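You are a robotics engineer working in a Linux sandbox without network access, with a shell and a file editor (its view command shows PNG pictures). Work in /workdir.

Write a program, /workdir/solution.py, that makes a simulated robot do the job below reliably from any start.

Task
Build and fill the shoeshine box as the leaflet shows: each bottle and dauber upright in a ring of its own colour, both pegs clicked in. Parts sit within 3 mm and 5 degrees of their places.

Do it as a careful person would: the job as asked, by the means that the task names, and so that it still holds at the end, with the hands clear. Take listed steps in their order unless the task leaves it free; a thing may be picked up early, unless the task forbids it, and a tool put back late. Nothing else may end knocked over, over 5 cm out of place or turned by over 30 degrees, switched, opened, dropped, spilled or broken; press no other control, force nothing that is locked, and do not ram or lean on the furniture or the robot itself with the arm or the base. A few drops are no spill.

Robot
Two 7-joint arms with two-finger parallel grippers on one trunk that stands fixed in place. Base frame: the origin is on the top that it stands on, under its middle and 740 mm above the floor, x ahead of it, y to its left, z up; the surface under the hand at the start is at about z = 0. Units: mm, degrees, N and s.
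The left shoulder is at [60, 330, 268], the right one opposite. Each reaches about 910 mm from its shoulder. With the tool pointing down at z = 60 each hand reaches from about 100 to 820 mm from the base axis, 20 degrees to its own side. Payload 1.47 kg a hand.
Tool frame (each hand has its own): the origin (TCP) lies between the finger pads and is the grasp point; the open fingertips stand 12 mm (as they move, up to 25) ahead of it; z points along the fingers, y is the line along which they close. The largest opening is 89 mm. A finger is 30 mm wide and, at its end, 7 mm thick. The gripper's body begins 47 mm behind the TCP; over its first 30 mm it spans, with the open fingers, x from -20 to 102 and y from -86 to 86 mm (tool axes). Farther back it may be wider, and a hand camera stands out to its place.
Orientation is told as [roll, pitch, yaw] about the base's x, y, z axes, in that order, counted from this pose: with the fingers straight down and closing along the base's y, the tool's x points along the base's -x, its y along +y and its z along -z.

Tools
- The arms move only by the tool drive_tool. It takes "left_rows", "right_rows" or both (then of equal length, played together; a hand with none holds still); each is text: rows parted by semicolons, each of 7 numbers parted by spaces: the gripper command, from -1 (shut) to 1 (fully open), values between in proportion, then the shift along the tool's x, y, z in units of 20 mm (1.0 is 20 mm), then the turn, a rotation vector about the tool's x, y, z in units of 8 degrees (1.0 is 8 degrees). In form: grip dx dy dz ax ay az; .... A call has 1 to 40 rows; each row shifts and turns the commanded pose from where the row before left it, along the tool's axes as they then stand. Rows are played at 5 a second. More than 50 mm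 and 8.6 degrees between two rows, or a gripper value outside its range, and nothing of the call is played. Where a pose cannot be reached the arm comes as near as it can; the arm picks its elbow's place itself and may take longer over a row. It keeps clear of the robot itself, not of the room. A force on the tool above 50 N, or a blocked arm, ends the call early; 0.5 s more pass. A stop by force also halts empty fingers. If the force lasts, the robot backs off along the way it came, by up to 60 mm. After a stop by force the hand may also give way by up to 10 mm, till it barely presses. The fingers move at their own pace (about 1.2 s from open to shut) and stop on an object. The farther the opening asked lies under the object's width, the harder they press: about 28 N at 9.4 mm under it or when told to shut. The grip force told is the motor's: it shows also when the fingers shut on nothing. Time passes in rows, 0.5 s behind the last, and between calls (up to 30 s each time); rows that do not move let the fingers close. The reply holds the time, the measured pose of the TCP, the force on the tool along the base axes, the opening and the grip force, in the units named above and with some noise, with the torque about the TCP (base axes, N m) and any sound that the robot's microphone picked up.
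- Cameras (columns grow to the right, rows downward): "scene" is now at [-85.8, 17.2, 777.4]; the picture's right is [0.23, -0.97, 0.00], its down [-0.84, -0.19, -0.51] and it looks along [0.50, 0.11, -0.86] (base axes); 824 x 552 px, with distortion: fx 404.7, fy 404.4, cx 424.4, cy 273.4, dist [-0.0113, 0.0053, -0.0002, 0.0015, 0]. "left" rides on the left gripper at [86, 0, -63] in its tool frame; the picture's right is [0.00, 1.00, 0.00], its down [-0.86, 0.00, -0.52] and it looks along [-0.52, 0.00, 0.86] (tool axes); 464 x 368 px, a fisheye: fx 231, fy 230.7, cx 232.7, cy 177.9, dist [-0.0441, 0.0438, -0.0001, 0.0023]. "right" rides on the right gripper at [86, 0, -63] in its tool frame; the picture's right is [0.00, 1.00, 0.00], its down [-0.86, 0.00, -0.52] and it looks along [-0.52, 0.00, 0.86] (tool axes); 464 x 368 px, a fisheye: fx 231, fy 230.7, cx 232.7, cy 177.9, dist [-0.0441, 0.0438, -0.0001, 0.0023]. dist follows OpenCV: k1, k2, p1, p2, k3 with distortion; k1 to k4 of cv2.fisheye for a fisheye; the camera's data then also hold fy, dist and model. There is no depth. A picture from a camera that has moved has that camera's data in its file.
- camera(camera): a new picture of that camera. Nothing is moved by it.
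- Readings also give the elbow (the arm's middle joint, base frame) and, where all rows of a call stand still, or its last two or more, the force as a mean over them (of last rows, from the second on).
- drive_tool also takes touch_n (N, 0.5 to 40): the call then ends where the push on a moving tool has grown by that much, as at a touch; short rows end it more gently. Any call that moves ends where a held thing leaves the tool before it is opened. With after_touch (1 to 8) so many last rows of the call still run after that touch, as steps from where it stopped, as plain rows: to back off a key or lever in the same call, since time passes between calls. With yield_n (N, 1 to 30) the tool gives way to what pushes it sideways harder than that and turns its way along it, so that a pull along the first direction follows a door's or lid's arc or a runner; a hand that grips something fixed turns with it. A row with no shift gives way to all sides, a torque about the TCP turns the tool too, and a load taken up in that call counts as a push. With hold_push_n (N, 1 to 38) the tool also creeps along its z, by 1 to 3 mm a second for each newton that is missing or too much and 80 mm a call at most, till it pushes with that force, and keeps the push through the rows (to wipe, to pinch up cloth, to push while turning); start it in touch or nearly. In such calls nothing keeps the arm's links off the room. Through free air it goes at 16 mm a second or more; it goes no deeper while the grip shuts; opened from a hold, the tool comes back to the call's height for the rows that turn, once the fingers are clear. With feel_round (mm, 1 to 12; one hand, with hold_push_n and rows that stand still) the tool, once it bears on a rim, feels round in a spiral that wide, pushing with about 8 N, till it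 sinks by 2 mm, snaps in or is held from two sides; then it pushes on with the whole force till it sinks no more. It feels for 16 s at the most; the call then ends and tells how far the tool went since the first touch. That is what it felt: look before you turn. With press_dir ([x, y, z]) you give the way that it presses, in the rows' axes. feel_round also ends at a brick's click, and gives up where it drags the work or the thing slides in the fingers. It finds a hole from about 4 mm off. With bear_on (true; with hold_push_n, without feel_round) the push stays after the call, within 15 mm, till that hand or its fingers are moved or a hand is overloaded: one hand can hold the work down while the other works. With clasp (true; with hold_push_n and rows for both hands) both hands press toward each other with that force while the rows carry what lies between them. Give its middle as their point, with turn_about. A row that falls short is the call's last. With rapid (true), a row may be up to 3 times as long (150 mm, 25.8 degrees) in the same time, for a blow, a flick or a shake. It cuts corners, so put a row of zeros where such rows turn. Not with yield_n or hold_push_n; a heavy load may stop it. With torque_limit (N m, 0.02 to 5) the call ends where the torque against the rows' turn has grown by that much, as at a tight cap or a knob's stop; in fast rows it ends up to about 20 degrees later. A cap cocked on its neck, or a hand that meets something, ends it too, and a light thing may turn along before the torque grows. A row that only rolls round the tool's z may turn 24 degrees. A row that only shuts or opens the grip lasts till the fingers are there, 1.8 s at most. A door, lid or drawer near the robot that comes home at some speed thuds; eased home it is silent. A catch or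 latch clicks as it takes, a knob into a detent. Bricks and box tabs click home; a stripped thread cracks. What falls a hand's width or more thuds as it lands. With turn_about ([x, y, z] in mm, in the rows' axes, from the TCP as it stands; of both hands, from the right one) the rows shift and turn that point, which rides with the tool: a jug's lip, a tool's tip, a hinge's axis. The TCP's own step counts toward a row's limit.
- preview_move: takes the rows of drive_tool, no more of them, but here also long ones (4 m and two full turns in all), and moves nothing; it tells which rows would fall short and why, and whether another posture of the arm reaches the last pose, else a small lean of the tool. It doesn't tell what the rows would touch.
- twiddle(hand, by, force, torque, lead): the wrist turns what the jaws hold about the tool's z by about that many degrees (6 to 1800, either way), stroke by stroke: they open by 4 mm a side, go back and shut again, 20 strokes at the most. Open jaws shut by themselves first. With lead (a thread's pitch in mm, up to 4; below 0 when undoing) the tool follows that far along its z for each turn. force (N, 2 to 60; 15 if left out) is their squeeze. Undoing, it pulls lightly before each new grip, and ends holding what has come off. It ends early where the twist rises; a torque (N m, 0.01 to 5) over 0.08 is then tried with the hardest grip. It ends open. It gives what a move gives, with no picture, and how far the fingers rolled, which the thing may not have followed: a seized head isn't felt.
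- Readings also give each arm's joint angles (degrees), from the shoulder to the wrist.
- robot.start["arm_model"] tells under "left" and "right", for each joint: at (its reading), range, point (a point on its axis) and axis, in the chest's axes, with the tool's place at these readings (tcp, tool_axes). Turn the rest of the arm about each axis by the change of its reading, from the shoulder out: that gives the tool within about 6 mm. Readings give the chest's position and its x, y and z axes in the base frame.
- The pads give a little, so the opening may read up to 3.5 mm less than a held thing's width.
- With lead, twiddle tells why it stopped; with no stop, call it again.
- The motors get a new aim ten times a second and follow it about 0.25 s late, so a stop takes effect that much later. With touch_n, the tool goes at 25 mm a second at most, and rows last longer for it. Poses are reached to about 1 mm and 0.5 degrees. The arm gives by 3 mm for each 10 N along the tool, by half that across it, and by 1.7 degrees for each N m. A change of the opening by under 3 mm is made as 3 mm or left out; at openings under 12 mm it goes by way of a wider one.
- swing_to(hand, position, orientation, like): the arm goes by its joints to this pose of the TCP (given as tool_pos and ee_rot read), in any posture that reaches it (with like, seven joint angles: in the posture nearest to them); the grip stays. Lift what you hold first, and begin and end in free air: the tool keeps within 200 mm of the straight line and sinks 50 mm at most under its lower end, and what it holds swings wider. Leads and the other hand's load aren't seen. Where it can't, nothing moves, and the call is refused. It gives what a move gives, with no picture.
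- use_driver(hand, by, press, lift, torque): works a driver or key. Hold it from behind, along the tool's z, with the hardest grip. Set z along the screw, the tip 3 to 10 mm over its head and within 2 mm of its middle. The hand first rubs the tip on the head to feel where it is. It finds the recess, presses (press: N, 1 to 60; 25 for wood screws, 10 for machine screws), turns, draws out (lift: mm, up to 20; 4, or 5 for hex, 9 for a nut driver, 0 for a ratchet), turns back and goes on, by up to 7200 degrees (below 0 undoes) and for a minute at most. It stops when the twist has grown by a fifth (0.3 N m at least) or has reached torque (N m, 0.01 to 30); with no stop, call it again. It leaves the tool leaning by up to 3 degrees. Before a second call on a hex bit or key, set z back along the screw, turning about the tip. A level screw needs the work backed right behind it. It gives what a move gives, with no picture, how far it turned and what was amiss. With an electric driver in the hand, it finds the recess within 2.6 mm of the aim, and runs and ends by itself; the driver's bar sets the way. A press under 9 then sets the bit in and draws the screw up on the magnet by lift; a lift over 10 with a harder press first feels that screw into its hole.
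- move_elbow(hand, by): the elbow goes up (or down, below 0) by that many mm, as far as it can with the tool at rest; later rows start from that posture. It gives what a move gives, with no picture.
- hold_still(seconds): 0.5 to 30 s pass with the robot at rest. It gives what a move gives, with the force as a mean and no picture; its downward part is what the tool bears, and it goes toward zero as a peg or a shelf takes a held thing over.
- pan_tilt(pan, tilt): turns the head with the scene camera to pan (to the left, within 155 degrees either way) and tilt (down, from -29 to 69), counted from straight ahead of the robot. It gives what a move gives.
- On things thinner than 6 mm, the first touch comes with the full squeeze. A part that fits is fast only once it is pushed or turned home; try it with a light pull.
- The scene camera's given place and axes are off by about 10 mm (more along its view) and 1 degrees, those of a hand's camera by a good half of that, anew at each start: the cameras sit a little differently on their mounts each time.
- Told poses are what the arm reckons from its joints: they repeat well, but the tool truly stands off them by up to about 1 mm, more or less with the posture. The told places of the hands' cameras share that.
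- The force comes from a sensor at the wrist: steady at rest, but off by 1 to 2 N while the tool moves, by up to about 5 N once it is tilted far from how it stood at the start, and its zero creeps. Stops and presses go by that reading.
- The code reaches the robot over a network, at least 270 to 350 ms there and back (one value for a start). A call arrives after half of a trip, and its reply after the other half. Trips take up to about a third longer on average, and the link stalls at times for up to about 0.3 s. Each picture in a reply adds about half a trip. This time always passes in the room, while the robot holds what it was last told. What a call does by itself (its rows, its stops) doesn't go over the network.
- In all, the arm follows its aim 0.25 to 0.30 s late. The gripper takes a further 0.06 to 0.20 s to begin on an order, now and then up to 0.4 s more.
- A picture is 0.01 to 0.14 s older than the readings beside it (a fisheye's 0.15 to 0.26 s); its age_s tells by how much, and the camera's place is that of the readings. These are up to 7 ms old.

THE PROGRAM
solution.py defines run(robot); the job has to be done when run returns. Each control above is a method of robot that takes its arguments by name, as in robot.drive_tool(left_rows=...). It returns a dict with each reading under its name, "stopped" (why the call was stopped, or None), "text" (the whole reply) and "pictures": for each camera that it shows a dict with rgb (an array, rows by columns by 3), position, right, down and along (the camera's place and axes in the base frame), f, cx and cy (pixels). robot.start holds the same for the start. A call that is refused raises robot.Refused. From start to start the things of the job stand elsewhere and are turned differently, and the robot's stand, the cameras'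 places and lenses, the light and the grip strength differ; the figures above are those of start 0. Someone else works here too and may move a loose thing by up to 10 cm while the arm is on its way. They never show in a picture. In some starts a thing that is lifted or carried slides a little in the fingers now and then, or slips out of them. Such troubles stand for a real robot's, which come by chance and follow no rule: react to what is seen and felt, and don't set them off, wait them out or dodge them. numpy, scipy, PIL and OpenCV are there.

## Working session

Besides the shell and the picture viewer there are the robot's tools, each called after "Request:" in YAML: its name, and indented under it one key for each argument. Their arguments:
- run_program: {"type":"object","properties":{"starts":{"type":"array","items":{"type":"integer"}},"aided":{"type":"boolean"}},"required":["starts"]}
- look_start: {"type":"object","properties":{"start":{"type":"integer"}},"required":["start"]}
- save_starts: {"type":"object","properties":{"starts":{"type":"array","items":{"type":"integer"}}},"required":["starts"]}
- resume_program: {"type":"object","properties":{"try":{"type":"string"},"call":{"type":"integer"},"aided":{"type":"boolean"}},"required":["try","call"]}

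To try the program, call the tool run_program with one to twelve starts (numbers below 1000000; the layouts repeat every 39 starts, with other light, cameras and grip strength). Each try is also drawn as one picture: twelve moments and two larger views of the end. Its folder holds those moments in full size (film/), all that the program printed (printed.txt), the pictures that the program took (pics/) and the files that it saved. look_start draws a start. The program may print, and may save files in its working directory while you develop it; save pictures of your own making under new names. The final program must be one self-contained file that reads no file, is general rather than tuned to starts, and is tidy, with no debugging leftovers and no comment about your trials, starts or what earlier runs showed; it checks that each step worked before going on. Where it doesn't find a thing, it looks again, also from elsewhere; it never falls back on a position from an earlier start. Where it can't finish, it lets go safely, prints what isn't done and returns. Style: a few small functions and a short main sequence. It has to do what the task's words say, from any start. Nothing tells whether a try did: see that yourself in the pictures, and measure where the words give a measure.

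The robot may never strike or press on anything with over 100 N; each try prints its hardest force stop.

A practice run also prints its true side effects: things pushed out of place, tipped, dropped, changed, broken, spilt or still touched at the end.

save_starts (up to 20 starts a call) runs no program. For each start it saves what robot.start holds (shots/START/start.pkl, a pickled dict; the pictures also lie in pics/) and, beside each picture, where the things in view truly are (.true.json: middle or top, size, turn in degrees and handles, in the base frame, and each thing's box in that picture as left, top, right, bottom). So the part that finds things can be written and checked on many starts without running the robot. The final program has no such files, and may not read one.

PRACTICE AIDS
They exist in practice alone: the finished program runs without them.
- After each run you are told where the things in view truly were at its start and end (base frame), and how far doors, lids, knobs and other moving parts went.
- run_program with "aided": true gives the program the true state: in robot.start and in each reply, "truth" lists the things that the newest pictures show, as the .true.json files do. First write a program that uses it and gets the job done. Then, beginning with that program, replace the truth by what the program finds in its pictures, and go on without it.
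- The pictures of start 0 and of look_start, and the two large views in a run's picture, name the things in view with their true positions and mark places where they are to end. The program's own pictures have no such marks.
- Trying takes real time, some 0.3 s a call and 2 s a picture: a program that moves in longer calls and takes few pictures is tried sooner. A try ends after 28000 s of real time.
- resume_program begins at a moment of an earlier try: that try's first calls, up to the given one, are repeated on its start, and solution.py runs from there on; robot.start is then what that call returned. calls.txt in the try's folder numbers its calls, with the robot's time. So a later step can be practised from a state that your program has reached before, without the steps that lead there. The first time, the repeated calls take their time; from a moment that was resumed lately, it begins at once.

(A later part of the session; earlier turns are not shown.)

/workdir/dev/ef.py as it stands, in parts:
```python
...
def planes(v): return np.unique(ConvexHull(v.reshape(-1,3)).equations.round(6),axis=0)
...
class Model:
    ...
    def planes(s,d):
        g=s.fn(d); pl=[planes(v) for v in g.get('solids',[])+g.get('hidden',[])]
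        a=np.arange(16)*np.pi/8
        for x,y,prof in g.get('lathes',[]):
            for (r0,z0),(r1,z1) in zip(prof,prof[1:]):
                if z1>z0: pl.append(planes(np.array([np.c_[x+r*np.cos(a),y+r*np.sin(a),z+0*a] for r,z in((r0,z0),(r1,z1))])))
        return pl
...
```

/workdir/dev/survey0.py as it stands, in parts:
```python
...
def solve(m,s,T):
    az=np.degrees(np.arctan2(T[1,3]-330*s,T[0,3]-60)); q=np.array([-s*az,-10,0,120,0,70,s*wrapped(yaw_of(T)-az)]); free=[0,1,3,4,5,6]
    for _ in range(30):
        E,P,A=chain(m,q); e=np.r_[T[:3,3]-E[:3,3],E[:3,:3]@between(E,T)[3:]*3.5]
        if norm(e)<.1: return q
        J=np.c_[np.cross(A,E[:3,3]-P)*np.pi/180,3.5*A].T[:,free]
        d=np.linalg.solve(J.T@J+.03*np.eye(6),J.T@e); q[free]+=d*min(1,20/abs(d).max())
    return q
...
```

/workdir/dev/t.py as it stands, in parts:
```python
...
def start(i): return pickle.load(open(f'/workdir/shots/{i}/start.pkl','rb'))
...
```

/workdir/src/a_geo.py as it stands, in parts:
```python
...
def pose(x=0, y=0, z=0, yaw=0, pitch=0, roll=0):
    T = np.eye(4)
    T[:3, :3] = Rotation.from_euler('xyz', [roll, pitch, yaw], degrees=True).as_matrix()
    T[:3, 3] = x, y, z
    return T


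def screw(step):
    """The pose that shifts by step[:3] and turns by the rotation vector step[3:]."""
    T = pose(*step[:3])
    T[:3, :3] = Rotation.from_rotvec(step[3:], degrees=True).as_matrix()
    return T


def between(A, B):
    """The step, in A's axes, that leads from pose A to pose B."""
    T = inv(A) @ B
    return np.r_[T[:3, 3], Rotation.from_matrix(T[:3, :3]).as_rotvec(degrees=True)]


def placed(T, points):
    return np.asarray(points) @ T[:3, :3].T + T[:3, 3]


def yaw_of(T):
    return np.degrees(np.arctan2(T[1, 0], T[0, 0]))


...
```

View /workdir/v/b.png

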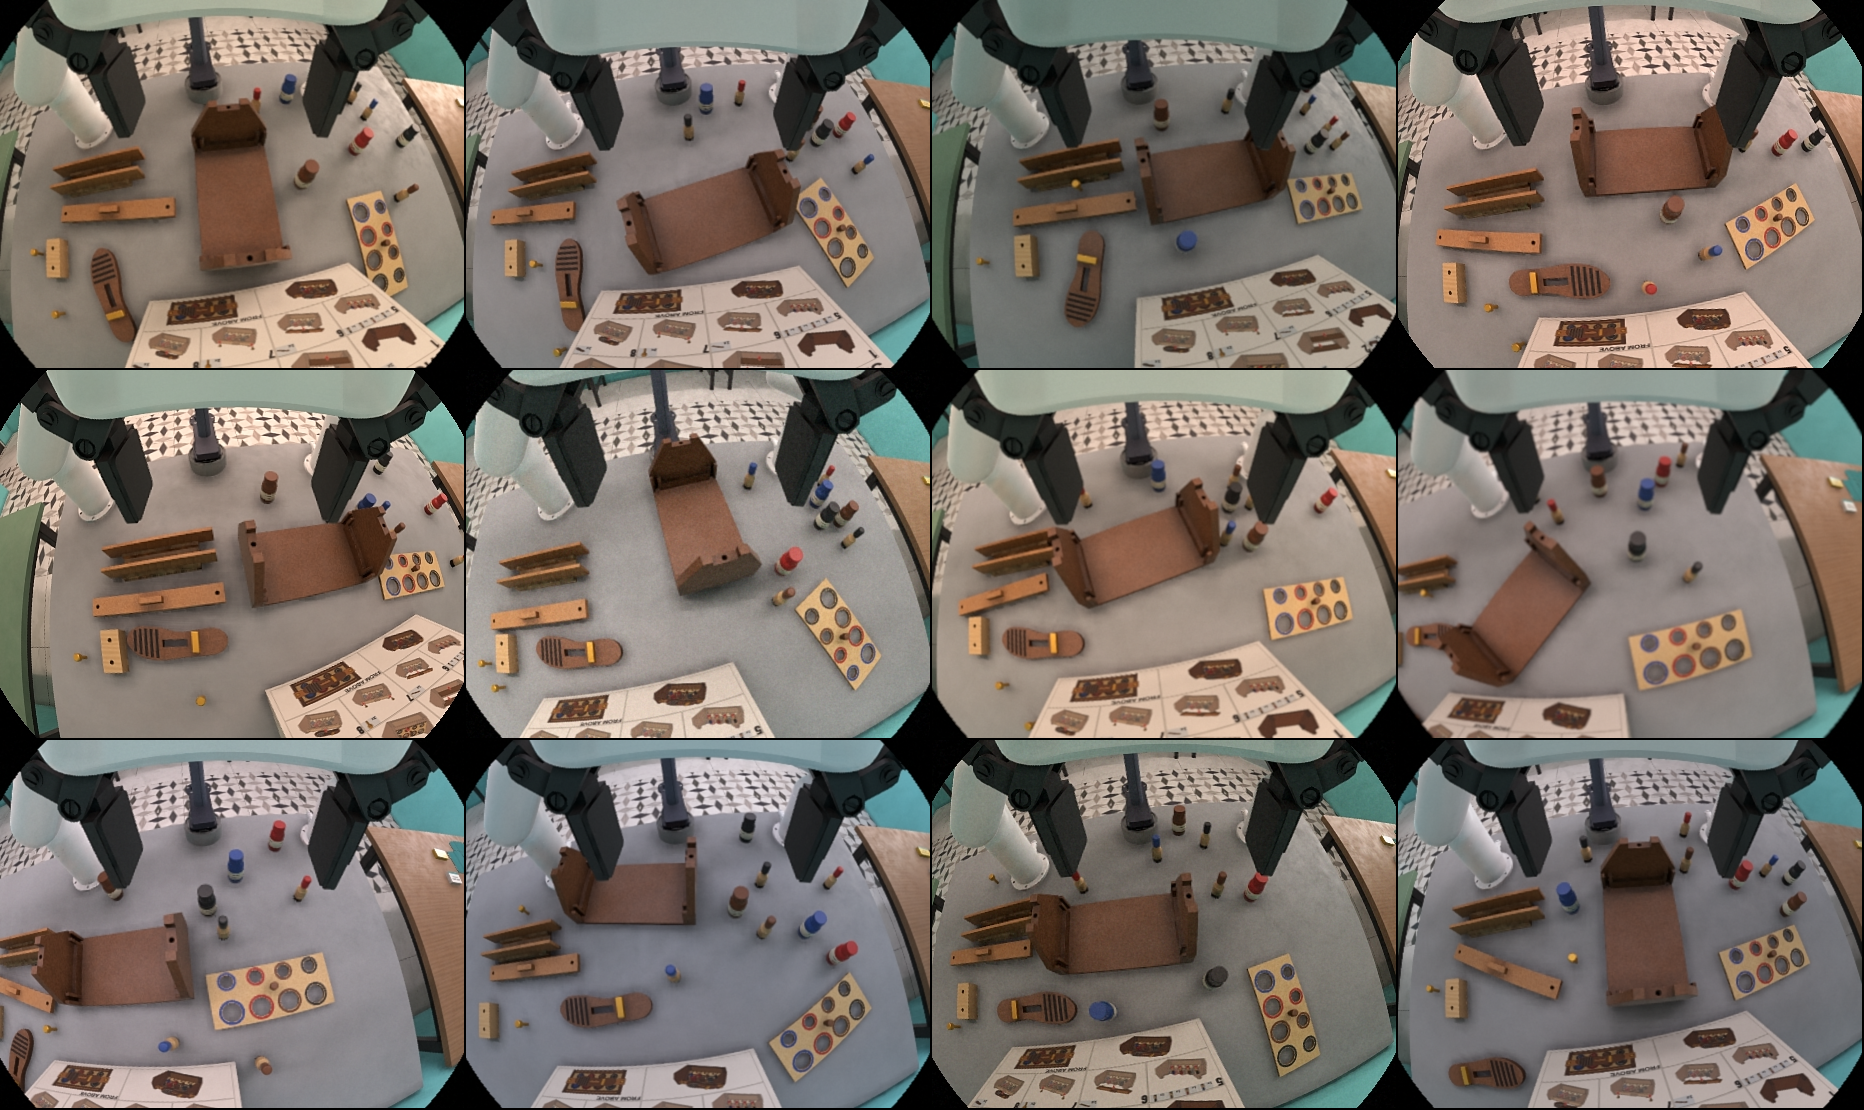

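```bash
cd /workdir/dev && cat > s2.py <<'E'
import pickle,glob
exec(open('/workdir/src/a_geo.py').read())
np.set_printoptions(precision=2,suppress=True,linewidth=160)
D=sorted(glob.glob('/workdir/runs/01[01]_start*/survey.pkl'))
for f in D[:5]:
    m,log=pickle.load(open(f,'rb'))
    for h in('left','right'):
        E=[]
        for c,p,r,t in log:
            if c!=h: continue
            T=pose(*r[h+'_tool_pos'],*r[h+'_ee_rot'][::-1])@pose(pitch=180); C=np.eye(4); C[:3]=np.c_[p['right'],p['down'],p['along'],p['position']]
            N=pose(86,0,-63)@pose(pitch=-31.17)@pose(yaw=90)
            E.append(between(T@N,C))
        print(h,np.mean(E,0),np.std(E,0))
print(open('/workdir/runs/010_start0/calls.txt').read()[:600])
E
python3 s2.py
```

```text
left [-0.21 -0.43  0.25  0.04  0.    0.01] [0.48 0.49 0.25 0.05 0.06 0.07]
right [-0.43 -0.22 -0.67  0.08 -0.06  0.02] [1.07 0.47 0.55 0.03 0.09 0.05]
left [-0.05 -0.34  0.15  0.04 -0.01 -0.04] [0.48 0.21 0.14 0.03 0.03 0.05]
right [-0.14 -0.23 -0.62  0.04  0.01 -0.01] [0.99 0.34 0.1  0.03 0.07 0.04]
left [ 0.24 -0.44  0.34  0.07  0.03  0.05] [0.5  0.35 0.17 0.05 0.07 0.03]
right [ 0.67 -0.5  -0.71  0.08 -0.03  0.02] [0.9  0.89 0.39 0.05 0.07 0.06]
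left [-0.26 -0.46  0.4   0.06 -0.01 -0.1 ] [0.61 0.45 0.25 0.09 0.06 0.08]
right [-0.21 -0.57 -0.88  0.03 -0.   -0.13] [1.21 0.8  0.26 0.06 0.1  0.04]
left [ 0.15 -0.78  0.43  0.02 -0.05 -0.02] [0.6  0.53 0.28 0.05 0.05 0.05]
right [ 0.42 -0.23 -0.92  0.08 -0.05 -0.02] [0.75 0.75 0.36 0.11 0.12 0.04]
1 4.3 s swing_to
2 8.2 s swing_to
3 9.7 s pan_tilt
4 10.1 s camera
5 12.0 s swing_to
6 12.4 s camera
7 14.6 s swing_to
8 14.9 s camera
9 17.7 s swing_to
10 18.0 s camera
11 21.3 s swing_to
12 21.6 s camera
13 26.0 s swing_to
14 26.3 s camera
15 29.9 s swing_to
16 30.2 s camera
17 31.9 s swing_to
18 32.2 s camera
19 35.1 s swing_to
20 35.4 s camera
21 37.4 s swing_to
22 37.7 s camera
23 40.3 s swing_to
24 40.7 s camera
25 45.8 s swing_to
26 46.1 s camera
27 49.5 s swing_to
28 49.9 s camera
```

```bash
cd /workdir/dev && cat > s2.py <<'E'
import pickle,glob
exec(open('/workdir/src/a_geo.py').read())
np.set_printoptions(precision=2,suppress=True,linewidth=160)
for h in('left','right'):
    E=[]
    for i in range(39):
        r=pickle.load(open(f'/workdir/shots/{i}/start.pkl','rb')); p=r['pictures'][h]
        T=pose(*r[h+'_tool_pos'],*r[h+'_ee_rot'][::-1])@pose(pitch=180); C=np.eye(4); C[:3]=np.c_[p['right'],p['down'],p['along'],p['position']]
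        N=pose(86,0,-63)@pose(pitch=-31.17)@pose(yaw=90)
        E.append(between(T@N,C))
    print(h,np.mean(E,0),np.std(E,0))
import json
log=json.load(open('/workdir/runs/008_start24/log.json')); fs=sorted(f for f in glob.glob('/workdir/runs/008_start24/pics/*.json') if 'scene' not in f and '000' not in f)
for l,f in zip(log,fs):
    if len(l)==6:
        p=json.load(open(f)); k=2 if l[1]=='left' else 4; T=pose(*l[k]); T[:3,:3]=l[k+1];C=np.eye(4); C[:3]=np.c_[p['right'],p['down'],p['along'],p['position']]
        print(l[1],between(T@N,C))
E
python3 s2.py
```

```text
left [ 0.   -0.37  0.26  0.04 -0.01  0.  ] [0.36 0.35 0.21 0.06 0.05 0.06]
right [-0.2   0.13 -0.44  0.04 -0.01  0.01] [0.76 0.92 0.73 0.07 0.05 0.05]
right [ 1.23  0.24 -0.62  0.04  0.07  0.  ]
right [ 0.22  1.35  0.06 -0.02  0.   -0.03]
right [ 0.04  1.29 -0.62  0.02  0.03 -0.02]
right [-1.44  0.34 -0.84  0.03 -0.09  0.02]
right [1.03 0.83 0.12 0.02 0.1  0.02]
left [-0.26  0.31  0.48  0.02 -0.05 -0.04]
left [ 0.75 -0.26  0.48 -0.02 -0.01  0.05]
left [ 0.69 -0.11  0.45 -0.07  0.01  0.05]
left [ 0.18 -0.82  0.24  0.08  0.09  0.01]
left [ 0.29 -0.21  0.74 -0.03 -0.06 -0.03]
left [-0.49 -0.77  0.28  0.04  0.04 -0.04]
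left [-0.   -1.11  0.13  0.02  0.06 -0.03]
left [ 0.21 -0.19  0.49 -0.   -0.09 -0.02]
left [-0.41 -0.83  0.55  0.01  0.01 -0.04]
left [-0.04 -0.78  0.48  0.01  0.05 -0.03]
left [ 0.08 -0.14  0.46  0.01  0.04 -0.04]
left [-0.36 -0.84  0.69  0.   -0.02 -0.06]
left [-0.28 -0.88  0.24 -0.01  0.08 -0.01]
left [ 0.79 -0.39  0.59 -0.02 -0.08 -0.03]
right [ 1.12  0.24 -0.4   0.09  0.07  0.09]
right [ 1.33 -0.03  0.42  0.05 -0.07  0.03]
right [0.95 0.9  0.41 0.02 0.08 0.03]
right [ 1.56  0.65 -0.26  0.08  0.04  0.06]
right [1.4  0.28 0.46 0.06 0.03 0.06]
right [ 1.05  0.85  0.52 -0.03  0.01  0.03]
right [ 1.41  0.56 -0.26  0.09  0.01  0.05]
right [ 1.57  0.23  0.52  0.08 -0.11  0.02]
right [1.26 0.74 0.21 0.04 0.03 0.08]
```

```bash
cd /workdir/dev && cat > s2.py <<'E'
import pickle,glob,json
exec(open('/workdir/src/a_geo.py').read())
np.set_printoptions(precision=2,suppress=True,linewidth=160)
N=pose(86,0,-63)@pose(pitch=-31.17)@pose(yaw=90)
log=json.load(open('/workdir/runs/008_start24/log.json')); fs=sorted(f for f in glob.glob('/workdir/runs/008_start24/pics/*.json') if 'scene' not in f and '000' not in f)
for h in ('left','right'):
  A=[];B=[]
  for l,f in zip(log,fs):
    if len(l)==6 and l[1]==h:
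        p=json.load(open(f)); k=2 if l[1]=='left' else 4; T=pose(*l[k]); T[:3,:3]=l[k+1];C=np.eye(4); C[:3]=np.c_[p['right'],p['down'],p['along'],p['position']]
        d=(C@inv(N))[:3,3]-T[:3,3]; print(l[1],d,T[:3,3],round(yaw_of(T))); A.append(np.c_[np.eye(3),T[:3,:3]]);B.append(d)
  x=np.linalg.lstsq(np.vstack(A),np.concatenate(B),rcond=None)[0]; print(x,(np.vstack(A)@x-np.concatenate(B)).std())
for h in('left','right'):
    E=[]
    for i in range(39):
        r=pickle.load(open(f'/workdir/shots/{i}/start.pkl','rb')); p=r['pictures'][h]
        T=pose(*r[h+'_tool_pos'],*r[h+'_ee_rot'][::-1])@pose(pitch=180); C=np.eye(4); C[:3]=np.c_[p['right'],p['down'],p['along'],p['position']]
        E.append((C@inv(N))[:3,3]-T[:3,3])
    print(h,np.array(E[:8]).T)
E
python3 s2.py
```

```text
left [-0.32 -0.49 -0.28] [340.9  53.6 278.3] 90
left [-0.04 -0.69 -0.52] [425.4 -31.1 277.6] 0
left [-0.05 -0.67 -0.4 ] [327.5 -31.5 313. ] 0
left [-0.33 -0.79 -0.62] [341.4 -80.5 298.3] -90
left [-0.14 -0.43 -0.61] [459.4  87.3 275.9] 45
left [-0.4  -0.26 -0.86] [381.1  48.6 359.1] 90
left [-0.07 -0.53 -1.03] [431.6  49.2 300.6] 70
left [-0.16 -0.27 -0.43] [466.5  -5.4 437.1] 45
left [-0.36 -0.5  -0.88] [382.   48.7 360.5] 90
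left [-0.19 -0.69 -0.58] [432.2  49.  302. ] 70
left [-0.08 -0.34 -0.39] [466.1  -4.6 439.5] 45
left [-0.34 -0.63 -0.89] [383.4  48.7 359.9] 90
left [-0.28 -0.44 -0.75] [434.1  49.5 301.5] 69
left [ 0.28 -0.68 -0.6 ] [468.5  -4.3 439.1] 45
[-0.27 -0.69 -0.61  0.26 -0.01 -0.13] 0.13334660934055498
right [-1.36 -0.16  0.59] [ 340.5 -117.1  279.1] -90
right [-1.21 -0.25  0.69] [425.3 -32.2 279.8] 0
right [-1.19 -0.09  0.75] [326.8 -32.4 314.9] 0
right [-1.61  0.02  0.85] [340.6  16.8 299.9] 90
right [-1.3  -0.39  0.48] [ 459.1 -150.8  277.7] -45
right [-1.18 -0.33  0.1 ] [377.4 -48.6 362.6] -89
right [-1.28  0.04  0.03] [428.1 -48.6 303.9] -68
right [-1.35 -0.17  0.47] [461.5   5.5 442.1] -45
right [-1.58 -0.19  0.53] [379.6 -48.5 364. ] -90
right [-1.46 -0.09  0.33] [430.1 -48.8 306. ] -69
right [-1.39 -0.09  0.47] [463.9   4.5 443.9] -45
right [-1.39 -0.18  0.41] [379.2 -48.6 364.4] -90
right [-1.46  0.02  0.27] [429.2 -47.8 306.7] -68
right [-1.3  -0.48  0.42] [463.6   4.2 443.8] -45
[-1.47 -0.1   0.6   0.27 -0.04  0.03] 0.12565311474648186
left [[-0.48  0.11  0.53 -0.52 -0.76 -0.23 -0.12 -0.39]
 [ 0.52 -0.5  -0.05 -0.19 -0.4  -0.58 -0.19  0.37]
 [-0.08 -0.61 -0.47 -0.49 -0.62 -0.34 -0.11 -0.29]]
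right [[ 1.16 -0.75  0.4  -0.81 -1.96 -1.04 -2.61  0.67]
 [ 0.52 -1.53 -0.85  0.64  0.07 -0.61 -0.33  0.53]
 [ 0.68  0.4   0.5   0.59  0.51  0.56 -0.38  0.3 ]]
```

```bash
cd /workdir
cat > src/b_shapes.py <<'E'


# ---------------------------------------------------------------- shapes

def prism(outline, axis, low, high):
    return np.array([np.insert(np.array(outline, float), axis, v, 1) for v in (low, high)])


def box(x0, x1, y0, y1, z0, z1):
    return prism([(x0, y0), (x1, y0), (x1, y1), (x0, y1)], 2, z0, z1)


def mirrored(prisms, axis):
    return prisms + [p * np.where(np.arange(3) == axis, -1, 1) for p in prisms]


def circle(x, y, z, radius, count):
    a = np.arange(count) * 2 * np.pi / count
    return np.c_[x + radius * np.cos(a), y + radius * np.sin(a), z + 0 * a]


def along(a, b, step=3):
    """Points on the line from a to b, each with the line's direction."""
    a, b = np.array([a, b], float)
    count = max(1, int(norm(b - a) / step))
    return np.c_[a + np.outer((np.arange(count) + .5) / count, b - a), np.tile((b - a) / norm(b - a), (count, 1))]


class Shape:
    """Convex prisms, a turned profile of (radius, height) about an upright axis, and drawn marks."""

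    def __init__(self, prisms=(), profile=(), axis=(0, 0), circles=(), lines=()):
        self.axis = np.r_[axis, 0]
        self.bands = [(a, b) for a, b in zip(profile, profile[1:]) if b[1] > a[1]]
        self.solids = list(prisms) + [np.array([circle(*axis, z, r, 16) for r, z in band]) for band in self.bands]
        self.planes = np.array([np.resize(np.unique(ConvexHull(np.vstack(s)).equations.round(5), axis=0),
                                          (18 if profile else 8, 4)) for s in self.solids])
        edges = [along(*ends) for p in prisms for i in range(p.shape[1])
                 for ends in (p[0, [i - 1, i]], p[1, [i - 1, i]], p[:, i])]
        marks = [along(*ends) for ends in lines]
        for x, y, z, r in list(circles) + [(*axis, z, r) for r, z in profile]:
            rim = circle(x, y, z, r, max(16, int(2 * r)))
            marks.append(np.c_[rim, np.cross([0, 0, 1], rim - [x, y, z]) / r])
        self.lines = np.vstack([e[self.creased(e)] for e in edges] + marks)

    def creased(self, edge):
        """Which points of an edge lie neither inside the shape nor on a flat face of it."""
        side = np.cross(edge[0, 3:], [.31, .53, .79])
        probes = circle(0, 0, 0, .2 / norm(side), 36) @ [side, np.cross(edge[0, 3:], side), side]
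        depth = np.tensordot(edge[:, None, :3] + probes, self.planes[..., :3], (2, 2)) + self.planes[..., 3]
        count = (depth < 0).all(3).any(2).sum(1)
        return (abs(count - 18) > 2) & (count < 35)

    def hides(self, points, eye):
        a = np.tensordot(points, self.planes[..., :3], (1, 2)) + self.planes[..., 3] + .25
        b = self.planes[..., :3] @ eye + self.planes[..., 3] + .25
        t = a / (a - b + 1e-9)
        enter, leave = np.where(a > 0, np.where(b > 0, 2, t), 0), np.where(b > 0, t, 1)
        return (enter.max(2) < leave.min(2)).any(1)

    def edges(self, eye):
        """Points and directions of the edges and outlines that are seen from the eye."""
        found = [self.lines]
        x, y, z = eye - self.axis
        for (r0, z0), (r1, z1) in self.bands:
            spread = np.arccos(np.clip((r0 + (r1 - r0) * (z - z0) / (z1 - z0)) / np.hypot(x, y), -1, 1))
            for a in np.arctan2(y, x) + np.array([spread, -spread]):
                found.append(along(*[self.axis + [r * np.cos(a), r * np.sin(a), h] for r, h in ((r0, z0), (r1, z1))], 2))
        found = np.vstack(found)
        return found[~self.hides(found[:, :3], eye)]


def frame_shape():
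    wall = prism([(-80, 0), (80, 0), (80, 65), (43, 136), (-43, 136), (-80, 65)], 0, 126, 142)
    horn = prism([(20.6, 136), (43, 136), (35.7, 150), (20.6, 150)], 0, 126, 142)
    ribs = [box(116, 126, 72.8, 78.8, 12, 62), box(116, 126, 57.2, 63.2, 12, 62)]
    end = [wall, box(116, 126, -57.2, 57.2, 12, 37.5)] + mirrored([horn] + ribs, 1)
    return Shape(mirrored(end, 0) + [box(-126, 126, -80, 80, 0, 12)], circles=[(x, 0, 136, 4.3) for x in (-134, 134)])


def rest_shape():
    outline = [(-103, -9.2, 7.8), (-98, -17, 19), (-90, -23.1, 23.5), (-80, -26.2, 26.5), (-65, -26.5, 27.6),
               (-45, -24.4, 28.2), (-25, -21.4, 29.2), (-10, -21.9, 30.2), (5, -25.6, 32), (20, -30.1, 34),
               (35, -33.9, 34.4), (50, -35.2, 32.8), (65, -36.3, 29.8), (78, -35.4, 24.9), (90, -30.4, 16.6),
               (99, -22.3, 5.6), (103, -15.1, .4)]
    sole = [prism([(a[0], a[1]), (b[0], b[1]), (b[0], b[2]), (a[0], a[2])], 2, 0, 15.7)
            for a, b in zip(outline, outline[1:])]
    slot = box(-25.5, 25.5, -7.6, 7.6, 0, 15.7)[1]
    ribs = [[(36.15 + 11.87 * k + side, y, 17.7) for y in (-24, 14)] for k in range(5) for side in (-3.1, 3.1)]
    return Shape(sole + [box(-48.6, -35.5, -20.2, 20.2, 15.7, 27)], lines=ribs + [slot[[i - 1, i]] for i in range(4)])


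RING_X = (-87, -29, 29, 87)
RING_Y = {'bottle': 27, 'dauber': -35}
SHAPES = {
    'frame': frame_shape(),
    'board': Shape([box(-125.5, 125.5, -4, 4, 0, 50)]),
    'plate': Shape([box(-125, 125, -55.25, 55.25, 0, 8)], [(6, 8), (6, 15), (7.8, 15), (7.8, 32)], (0, -7),
                   [(x, RING_Y[kind], 8, r) for x in RING_X for kind, r in (('bottle', 24.85), ('dauber', 18.7))]),
    'bottle': Shape(profile=[(17.8, 1), (17.8, 16.8), (17.8, 41.6), (17.8, 56), (14.85, 63.3), (14.85, 87)]),
    'dauber': Shape(profile=[(9.6, 0), (9.6, 15.7), (11.8, 15.7), (11.8, 42), (7.2, 55), (8.6, 58), (8.6, 84), (6.1, 86)]),
    'bar': Shape([box(-148, 148, -20, 20, 9.5, 23.5), box(-24.7, 24.7, -6.8, 6.8, 23.5, 38)]
                 + mirrored([box(109, 125, -19, 19, 0, 9.5)], 0), circles=[(x, 0, 23.5, 4.3) for x in (-134, 134)]),
    'peg': Shape(profile=[(3.85, 0), (3.85, 28.5), (8.9, 28.5), (8.9, 38.8), (7, 41)]),
    'rest': rest_shape(),
}


def balls(x0, x1, y0, y1, z0, z1, radius):
    """Balls (x, y, z, radius) that fill a box."""
    rows = [np.linspace(a + radius, b - radius, int(np.ceil((b - a - 2 * radius) / radius / 1.5)) + 1)
            for a, b in ((x0, x1), (y0, y1), (z0, z1))]
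    return np.array(list(product(*rows, [radius])))


def moved(T, spheres):
    return np.c_[placed(T, spheres[:, :3]), spheres[:, 3]]


def tip_ahead(opening):
    return np.interp(opening, [20, 40, 64, 89], [25, 24.5, 21, 12])


def hand_balls(opening):
    w, tip = opening / 2, tip_ahead(opening)
    finger = np.vstack([balls(-15, 15, w, w + 8, tip - 42, tip, 4), balls(-15, 15, w, w + 24, tip - 58, tip - 34, 8),
                        balls(-10, 10, w + 4, w + 41, -85, tip - 50, 10)])
    return np.vstack([finger, finger * [1, -1, 1, 1], balls(-22, 28, -48, 48, -85, -47, 14),
                      balls(-39, 39, -52, 52, -260, -70, 39), balls(-59, -31, -22, 22, -126, -78, 12),
                      balls(72, 104, -22, 22, -104, -61, 12), balls(40, 80, -15, 15, -130, -95, 15)])
E
cat > src/c_see.py <<'E'


# ---------------------------------------------------------------- seeing

CAMERA = pose(86.25, 0, -63, pitch=-31.17) @ pose(yaw=90)


class Thing:
    def __init__(self, kind, T, colour=None):
        self.kind, self.pose, self.colour, self.shape = kind, T, colour, SHAPES[kind]

    def __str__(self):
        return f'{self.colour} {self.kind}' if self.colour else self.kind

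    def hides(self, points, eye):
        back = inv(self.pose)
        return self.shape.hides(placed(back, points), placed(back, eye))


class Picture:
    """A hand camera's picture. Its mount is the correction that leads from the told place to the true one."""

    def __init__(self, data, mount):
        self.data, self.mount, self.rgb = data, mount, data['rgb']
        self.told = pose(*data['position'])
        self.told[:3, :3] = Rotation.from_matrix(np.c_[data['right'], data['down'], data['along']]).as_matrix()
        self.light = (self.rgb.astype(np.float32) / 255) ** 1.3

    @property
    def pose(self):
        return self.told @ self.mount

    def project(self, points):
        d = self.data
        x, y, z = np.moveaxis(placed(inv(self.pose), points), -1, 0)
        r = np.hypot(x, y) + 1e-9
        angle = np.minimum(np.arctan2(r, z), 1.5)
        scale = angle * np.polyval(np.r_[d['dist'][::-1], 1], angle ** 2) / r
        return np.stack([d['cx'] + d['f'] * x * scale, d['cy'] + d['fy'] * y * scale], -1)

    def leave_out(self, spheres):
        """Mark where the picture shows neither the robot's own parts nor the dark rim of the lens."""
        self.open = np.zeros(self.rgb.shape[:2], np.uint8)
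        cv2.circle(self.open, (int(self.data['cx']), int(self.data['cy'])), 236, 1, -1)
        self.open[:4] = self.open[-4:] = self.open[:, :4] = self.open[:, -4:] = 0
        local = placed(inv(self.pose), spheres[:, :3])
        size = 1.1 * self.data['f'] * np.arcsin(np.minimum(spheres[:, 3] / norm(local, axis=1), 1)) + 3
        for (u, v), r in zip(self.project(spheres[:, :3])[local[:, 2] > 0], size[local[:, 2] > 0]):
            cv2.circle(self.open, (int(u), int(v)), int(r), 0, -1)

    def match(self, thing, others, reach):
        """For points on the thing's edges: how their pixel moves with them, the gap to an edge, and its strength."""
        eye = self.pose[:3, 3]
        edges = thing.shape.edges(placed(inv(thing.pose), eye))
        points, ways = placed(thing.pose, edges[:, :3]), edges[:, 3:] @ thing.pose[:3, :3].T
        pixels = self.project(points)
        seen = sample(self.open, pixels) > 0
        for other in others:
            if other is not thing:
                seen[seen] = ~other.hides(points[seen], eye)
        points, ways, pixels = points[seen], ways[seen], pixels[seen]
        slope = self.project(points[:, None] + np.eye(3)) - pixels[:, None]
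        way = np.einsum('ni,nij->nj', ways, slope)
        way /= norm(way, axis=1, keepdims=True) + 1e-9
        across = way[:, ::-1] * [-1, 1]
        beside, ahead = [abs(a @ pixels.T - (a * pixels).sum(1, keepdims=True)) for a in (across, way)]
        lone = ~((beside > .5) & (beside < 3) & (ahead < 2.2)).any(1)
        gap, strength = self.nearest_edge(pixels[lone], way[lone], across[lone], reach)
        return points[lone], np.einsum('nij,nj->ni', slope[lone], across[lone]), gap, strength

    def nearest_edge(self, pixels, way, across, reach):
        steps = np.arange(-reach - 2, reach + 2.1, .5)
        line = pixels[:, None] + steps[:, None] * across[:, None]
        light = sum(sample(self.light, line + k * way[:, None], cv2.INTER_CUBIC) for k in (-1.2, 0, 1.2)) / 3
        light = light * 200 / (abs(light).mean((1, 2), keepdims=True) + 1e-3) ** .23
        rise = norm(light[:, 4:] + light[:, 3:-1] - light[:, 1:-3] - light[:, :-4], axis=2) / 5
        steps, rows, expected = steps[3:-3], np.arange(len(pixels)), np.zeros(len(pixels))
        if reach > 4:
            shifts = np.array([s for s in product(steps[::2], repeat=2) if norm(s) <= steps[-1]])
            votes = np.minimum(rise, 20)[rows, np.rint(2 * (shifts @ across.T - steps[0])).astype(int) + 1].sum(1)
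            expected = across @ shifts[np.argmax(votes * (1 - .1 * norm(shifts, axis=1) / reach))]
        peaks = (rise[:, 1:-1] >= rise[:, :-2]) & (rise[:, 1:-1] > rise[:, 2:])
        worth = peaks * np.sqrt(rise[:, 1:-1]) * np.exp(-((steps - expected[:, None]) / min(reach, 4)) ** 2)
        best = worth.argmax(1)
        a, b, c = rise[rows, best], rise[rows, best + 1], rise[rows, best + 2]
        gap = steps[best] + np.clip(.25 * (a - c) / (a - 2 * b + c - 1e-9), -.5, .5)
        return gap, np.clip((b - 4) / 10, 0, 1) * peaks[rows, best]


def sample(image, pixels, method=cv2.INTER_NEAREST):
    if not pixels.size:
        return np.zeros(pixels.shape[:-1] + image.shape[2:])
    values = cv2.remap(image, pixels.reshape(len(pixels), -1, 2).astype(np.float32), None, method)
    return values.reshape(pixels.shape[:-1] + image.shape[2:])


def levers(T, points, pulls):
    """How the pulls at these points grow with a step of the body at pose T."""
    pulls = pulls @ T[:3, :3]
    return np.c_[pulls, np.radians(np.cross(placed(inv(T), points), pulls))]


def fit(slacks, pictures, others=(), reaches=(10, 4, 2, 2), mount_slack=(0,) * 6):
    """Move the things, each within its slack, till their edges lie on those in the pictures.

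    Gives for each thing the share of its edges that were found there.
    """
    things = list(slacks)
    firmness = 1 / (np.concatenate([*slacks.values(), mount_slack]) + 1e-3) ** 2
    gone = np.zeros(len(firmness))
    for reach in reaches:
        blocks = []
        for picture, (k, thing) in product(pictures, enumerate(things)):
            points, pulls, gap, strength = picture.match(thing, {*things, *others}, reach)
            block = np.zeros((len(gap), len(gone)))
            block[:, 6 * k:6 * k + 6] = levers(thing.pose, points, pulls)
            block[:, -6:] = -levers(picture.pose, points, pulls)
            blocks.append((block, gap, strength, np.full(len(gap), k)))
        slope, gap, strength, owner = map(np.concatenate, zip(*blocks))
        step = np.zeros(len(gone))
        for width in reach * np.array([1, .5, .25, .2, .2]):
            weighted = slope.T * strength / (1 + ((slope @ step - gap) / width) ** 2)
            step = np.linalg.solve(weighted @ slope + np.diag(firmness), weighted @ gap - firmness * gone)
        gone += step
        for thing, own in zip(things, step.reshape(-1, 6)):
            thing.pose = thing.pose @ screw(own)
        pictures[0].mount[:] = pictures[0].mount @ screw(step[-6:])
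    found = (strength > .2) & (abs(slope @ step - gap) < 1)
    return [found[owner == k].sum() / max((owner == k).sum(), 25) for k in range(len(things))]
E
cat > dev/lib.py <<'E'
import pickle,glob,time,sys,os
for _f in sorted(glob.glob('/workdir/src/*.py')): exec(compile(open(_f).read(),_f,'exec'))
np.set_printoptions(precision=2,suppress=True,linewidth=170)
def save(name,rgb): cv2.imwrite('/workdir/v/'+name+'.png',np.ascontiguousarray(rgb[...,::-1]))
def grid(ims,n):
    h=max(i.shape[0] for i in ims); w=max(i.shape[1] for i in ims)
    ims=[np.pad(i if i.ndim==3 else np.dstack([i]*3),((0,h-i.shape[0]+2),(0,w-i.shape[1]+2),(0,0))) for i in ims]
    while len(ims)%n: ims.append(np.zeros_like(ims[0]))
    return np.vstack([np.hstack(ims[k:k+n]) for k in range(0,len(ims),n)])
KIND={'shoeshine frame':'frame','side board':'board','cream bottle':'bottle','cream dauber':'dauber','hole plate':'plate','top bar':'bar','footrest':'rest','lock peg':'peg'}
def from_truth(ts):
    return [Thing(KIND[t['name']],pose(*t['centre'][:2],t['foot_top_z'][0],t['yaw'])) for t in ts if t['name'] in KIND]
def layout(i):
    sys.path.insert(0,'/workdir'); import truth; return from_truth(truth.things(i%39))
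def overlay(p,things,others=(),s=2,mask=True):
    im=cv2.resize((255*(p.rgb/255.)**.8).astype(np.uint8),None,fx=s,fy=s,interpolation=cv2.INTER_CUBIC)
    if mask:
        c,_=cv2.findContours(cv2.resize(p.open,None,fx=s,fy=s,interpolation=0),cv2.RETR_LIST,cv2.CHAIN_APPROX_NONE); cv2.drawContours(im,c,-1,(255,255,0),1)
    for t in things:
        X,g,gap,st=p.match(t,{*things,*others},2)
        for u,a,b in zip(p.project(X),gap,st):
            cv2.circle(im,tuple(((u+.5)*s-.5).round().astype(int)),1,(0,255,0) if b>.2 and abs(a)<1 else (255,0,255),-1)
    return im[::-1,::-1]
E
cat > dev/s3.py <<'E'
exec(open('/workdir/dev/lib.py').read())
D=sorted(glob.glob('/workdir/runs/01[01]_start*/survey.pkl'))
ims=[]
for f in D:
    i=int(f.split('start')[1].split('/')[0]); m,log=pickle.load(open(f,'rb'))
    for h in('left','right'):
        t0=time.time(); mount=np.eye(4); P=[Picture(p,mount) for c,p,r,t in log if c==h]; T=layout(i)
        big=[t for t in T if t.kind in('frame','plate','bar','rest')]
        for R in((14,6,3),(3,2,2)):
            for p in P: p.leave_out(moved(p.told@inv(CAMERA),hand_balls(89)))
            q=fit({t:(10,10,0,0,0,5) for t in big},P,reaches=R,mount_slack=(5,5,5,1,1,1))
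        e=[between(a.pose,b.pose)[[0,1,5]] for a,b in zip(layout(i),T) if b in big]
        print(i,h,between(np.eye(4),mount),np.array(q),np.array(e).ravel(),'%.1fs'%(time.time()-t0))
        if i in(0,12): 
            for p in P: p.leave_out(moved(p.told@inv(CAMERA),hand_balls(89)))
            ims.append(overlay(P[2],T))
save('b',grid(ims,2))
E
python3 dev/s3.py
```

```text
0 left [ 1.56  3.06 -1.96  0.02 -0.28  0.12] [0.74 0.99 0.95 0.89] [-0.03  0.43  0.16  0.65  0.99 -0.22 -0.45 -1.17 -0.25 -0.09  0.66 -0.12] 1.5s
0 right [-2.22  3.35  4.46 -0.18 -0.54  0.14] [0.74 0.99 0.98 0.92] [-0.49 -0.76  0.49 -1.48 -0.85  0.16 -0.85  0.93  0.11 -0.9   2.32  0.22] 1.4s
27 left [ 0.37 -2.18  9.09 -0.32 -0.08 -0.45] [0.76 1.   0.94 0.96] [-0.56 -0.27  0.13 -0.89  0.35  0.   -0.41 -1.05 -0.32 -0.91  0.55  0.17] 1.4s
27 right [ 1.22 -4.11 -0.62 -0.17 -0.84  0.11] [0.79 1.   0.92 0.95] [-0.49  2.28 -0.07 -0.86  3.58 -0.1  -1.82  0.72 -0.51  1.05  2.78  0.03] 1.4s
11 left [-3.77 -1.55 -4.34  0.09 -0.   -0.32] [0.74 0.99 0.99 0.91] [ 1.41  0.24 -0.16 -0.92 -0.25  0.27 -1.17  2.27  0.45 -2.88 -0.16  0.02] 1.5s
11 right [ 1.5  -0.51 -2.57  0.45 -0.06  0.57] [0.79 0.93 0.99 0.96] [ 0.72 -2.39 -0.26 -0.49  2.8   0.15  1.91  1.23  0.27 -0.74  2.75  0.15] 1.4s
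12 left [  0.49   3.3  -11.83   0.15   0.45   0.02] [0. 0. 0. 0.] [ 1.26  1.13  0.31  0.95 -0.31 -0.59  9.35 -3.07  0.15  2.62 -1.45 -0.52] 1.1s
12 right [-1.34 -2.18  4.79 -0.73  0.15  0.16] [0.83 0.97 0.99 0.98] [ 0.83 -1.62  0.49 -1.26 -0.35 -0.42 -1.06  1.56  0.11 -2.06  0.37 -0.22] 1.5s
14 left [ 3.43  4.25 -8.82  0.52 -0.01 -0.38] [0. 1. 0. 0.] [-0.4  -0.11 -0.08  0.8  -0.66  0.14 -1.33 -0.34  0.53 -1.72  2.93  0.26] 1.0s
14 right [-1.16 -5.09  0.57 -0.32  0.36  0.15] [0.85 1.   0.98 0.93] [-0.15  0.09  0.01  0.17 -0.71  0.52  0.61  0.76  0.63  0.33  1.26  0.3 ] 1.2s
16 left [-0.19  4.35  6.57  0.02  0.26 -0.54] [0.84 0.99 0.94 0.98] [-0.55  0.08  0.17 -0.78  0.14 -0.02 -1.58 -0.19  0.19  0.49  1.23  0.63] 1.4s
16 right [-3.9   5.02 -7.05 -0.08 -0.38  0.19] [0.86 1.   0.98 0.95] [-0.07 -0.83  0.25 -0.85 -1.16  0.11  0.14 -1.12  0.04 -0.61  1.72  0.59] 1.3s
18 left [-0.75  6.28 -4.74  0.05  0.52  0.04] [0.83 1.   0.99 0.94] [-1.35 -0.41  0.   -1.39 -0.41  0.47 -2.13 -0.99 -0.01 -2.67  0.05 -0.28] 1.4s
18 right [ 0.43 -0.29  1.95 -0.29  1.09 -0.06] [0.89 0.99 0.98 0.94] [-2.77  0.9   0.02 -3.02  0.18  0.55 -2.18  0.81  0.11 -2.13  1.98 -0.17] 1.1s
2 left [-2.11 -0.75  4.54 -0.01 -0.23  0.18] [0.84 1.   0.97 0.96] [ 0.46 -0.05 -0.28  1.42 -0.24 -0.17  0.08  0.04 -0.51  0.34  1.68  0.51] 1.5s
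2 right [ 0.46 -0.51  0.05  0.23  0.07  0.24] [0.72 1.   0.97 0.93] [ 0.28 -1.49 -0.1   0.27 -0.83  0.01  1.35  0.68 -0.35  0.85  2.05  0.58] 1.3s
21 left [ 1.31  6.13 -1.23 -0.58  0.48  0.25] [0.75 1.   0.39 0.93] [ 0.66 -0.45  0.42 -0.25 -0.08  0.39  0.1  14.45 12.24  0.92  1.88  0.01] 1.3s
21 right [ 3.62  0.47  0.03 -0.11 -0.57  0.49] [0.78 1.   0.98 0.98] [ 0.94 -0.4   0.29  1.26  0.6   0.2   1.09 -0.31 -0.3   1.2   1.37 -0.11] 1.3s
22 left [ -3.19  -0.32 -11.46   0.04  -0.63  -0.25] [0.6  1.   0.   0.28] [  2.    -2.92  -0.23   1.88   1.3    0.08  -2.08 -28.04   9.09   0.65   1.85   0.66] 0.9s
22 right [ -0.38  -1.77 -10.43   0.51   0.42   0.19] [0.7  1.   0.94 0.4 ] [ 0.56 -1.86  0.11  1.22 -0.32  0.21  0.88 -0.71 -0.32 -0.4   0.68 -0.1 ] 1.1s
32 left [-0.29  4.46  0.44 -0.12 -0.7  -0.25] [0.84 1.   0.9  0.97] [ 0.12 -1.49 -0.39 -0.66 -0.41 -0.47 -0.93 -1.6  -0.47  2.84  0.57 -0.04] 1.1s
32 right [-5.21  6.06 -3.19 -0.23  0.35  0.3 ] [0.81 1.   0.98 0.99] [-0.85  0.67 -0.37 -1.19  1.28 -0.39 -1.28  0.5  -0.48  0.15  0.27 -0.28] 1.4s
34 left [ 3.14  1.31 -1.8   0.29  0.64 -0.31] [0.74 1.   0.94 0.94] [-0.4   0.45  0.26  0.79 -1.21  0.37 18.58 -1.55  0.09  0.77 -0.2  -0.3 ] 1.2s
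34 right [-1.05  2.07  2.69  0.09 -0.4   0.88] [0.68 0.92 0.99 0.97] [-2.25  0.03  0.16  3.18 -2.91  0.3   2.98 -1.72 -0.08  3.73 -0.75 -0.41] 1.3s
36 left [ 1.38 -2.35 -3.2  -0.08  0.8   0.32] [0.79 1.   0.99 0.93] [-0.51 -0.06 -0.51 -0.02 -0.36  0.48 -0.8  -0.56 -0.46  0.71  1.14  0.32] 1.3s
36 right [ 5.21 -6.45 11.9  -0.76  0.09  0.24] [0.79 0.94 0.99 0.95] [-0.51  1.01 -0.58 -1.28  0.57  0.39 -0.35 -0.   -0.21 -0.15  0.35  0.03] 1.4s
7 left [ 0.66 -3.04 -5.75 -0.35 -0.09 -0.31] [0.73 1.   0.97 0.91] [-0.45  0.4   0.09 -0.48  0.07 -0.04 -0.66  0.04  0.38  0.    0.77  0.4 ] 1.3s
7 right [ -8.75   3.84 -11.63   0.18   0.4    0.29] [0.   0.   1.   0.76] [ 0.43  0.89  0.04 -0.49  1.38 -0.11 -0.9  -0.77  0.76 -0.83  0.03 -0.2 ] 0.9s
```

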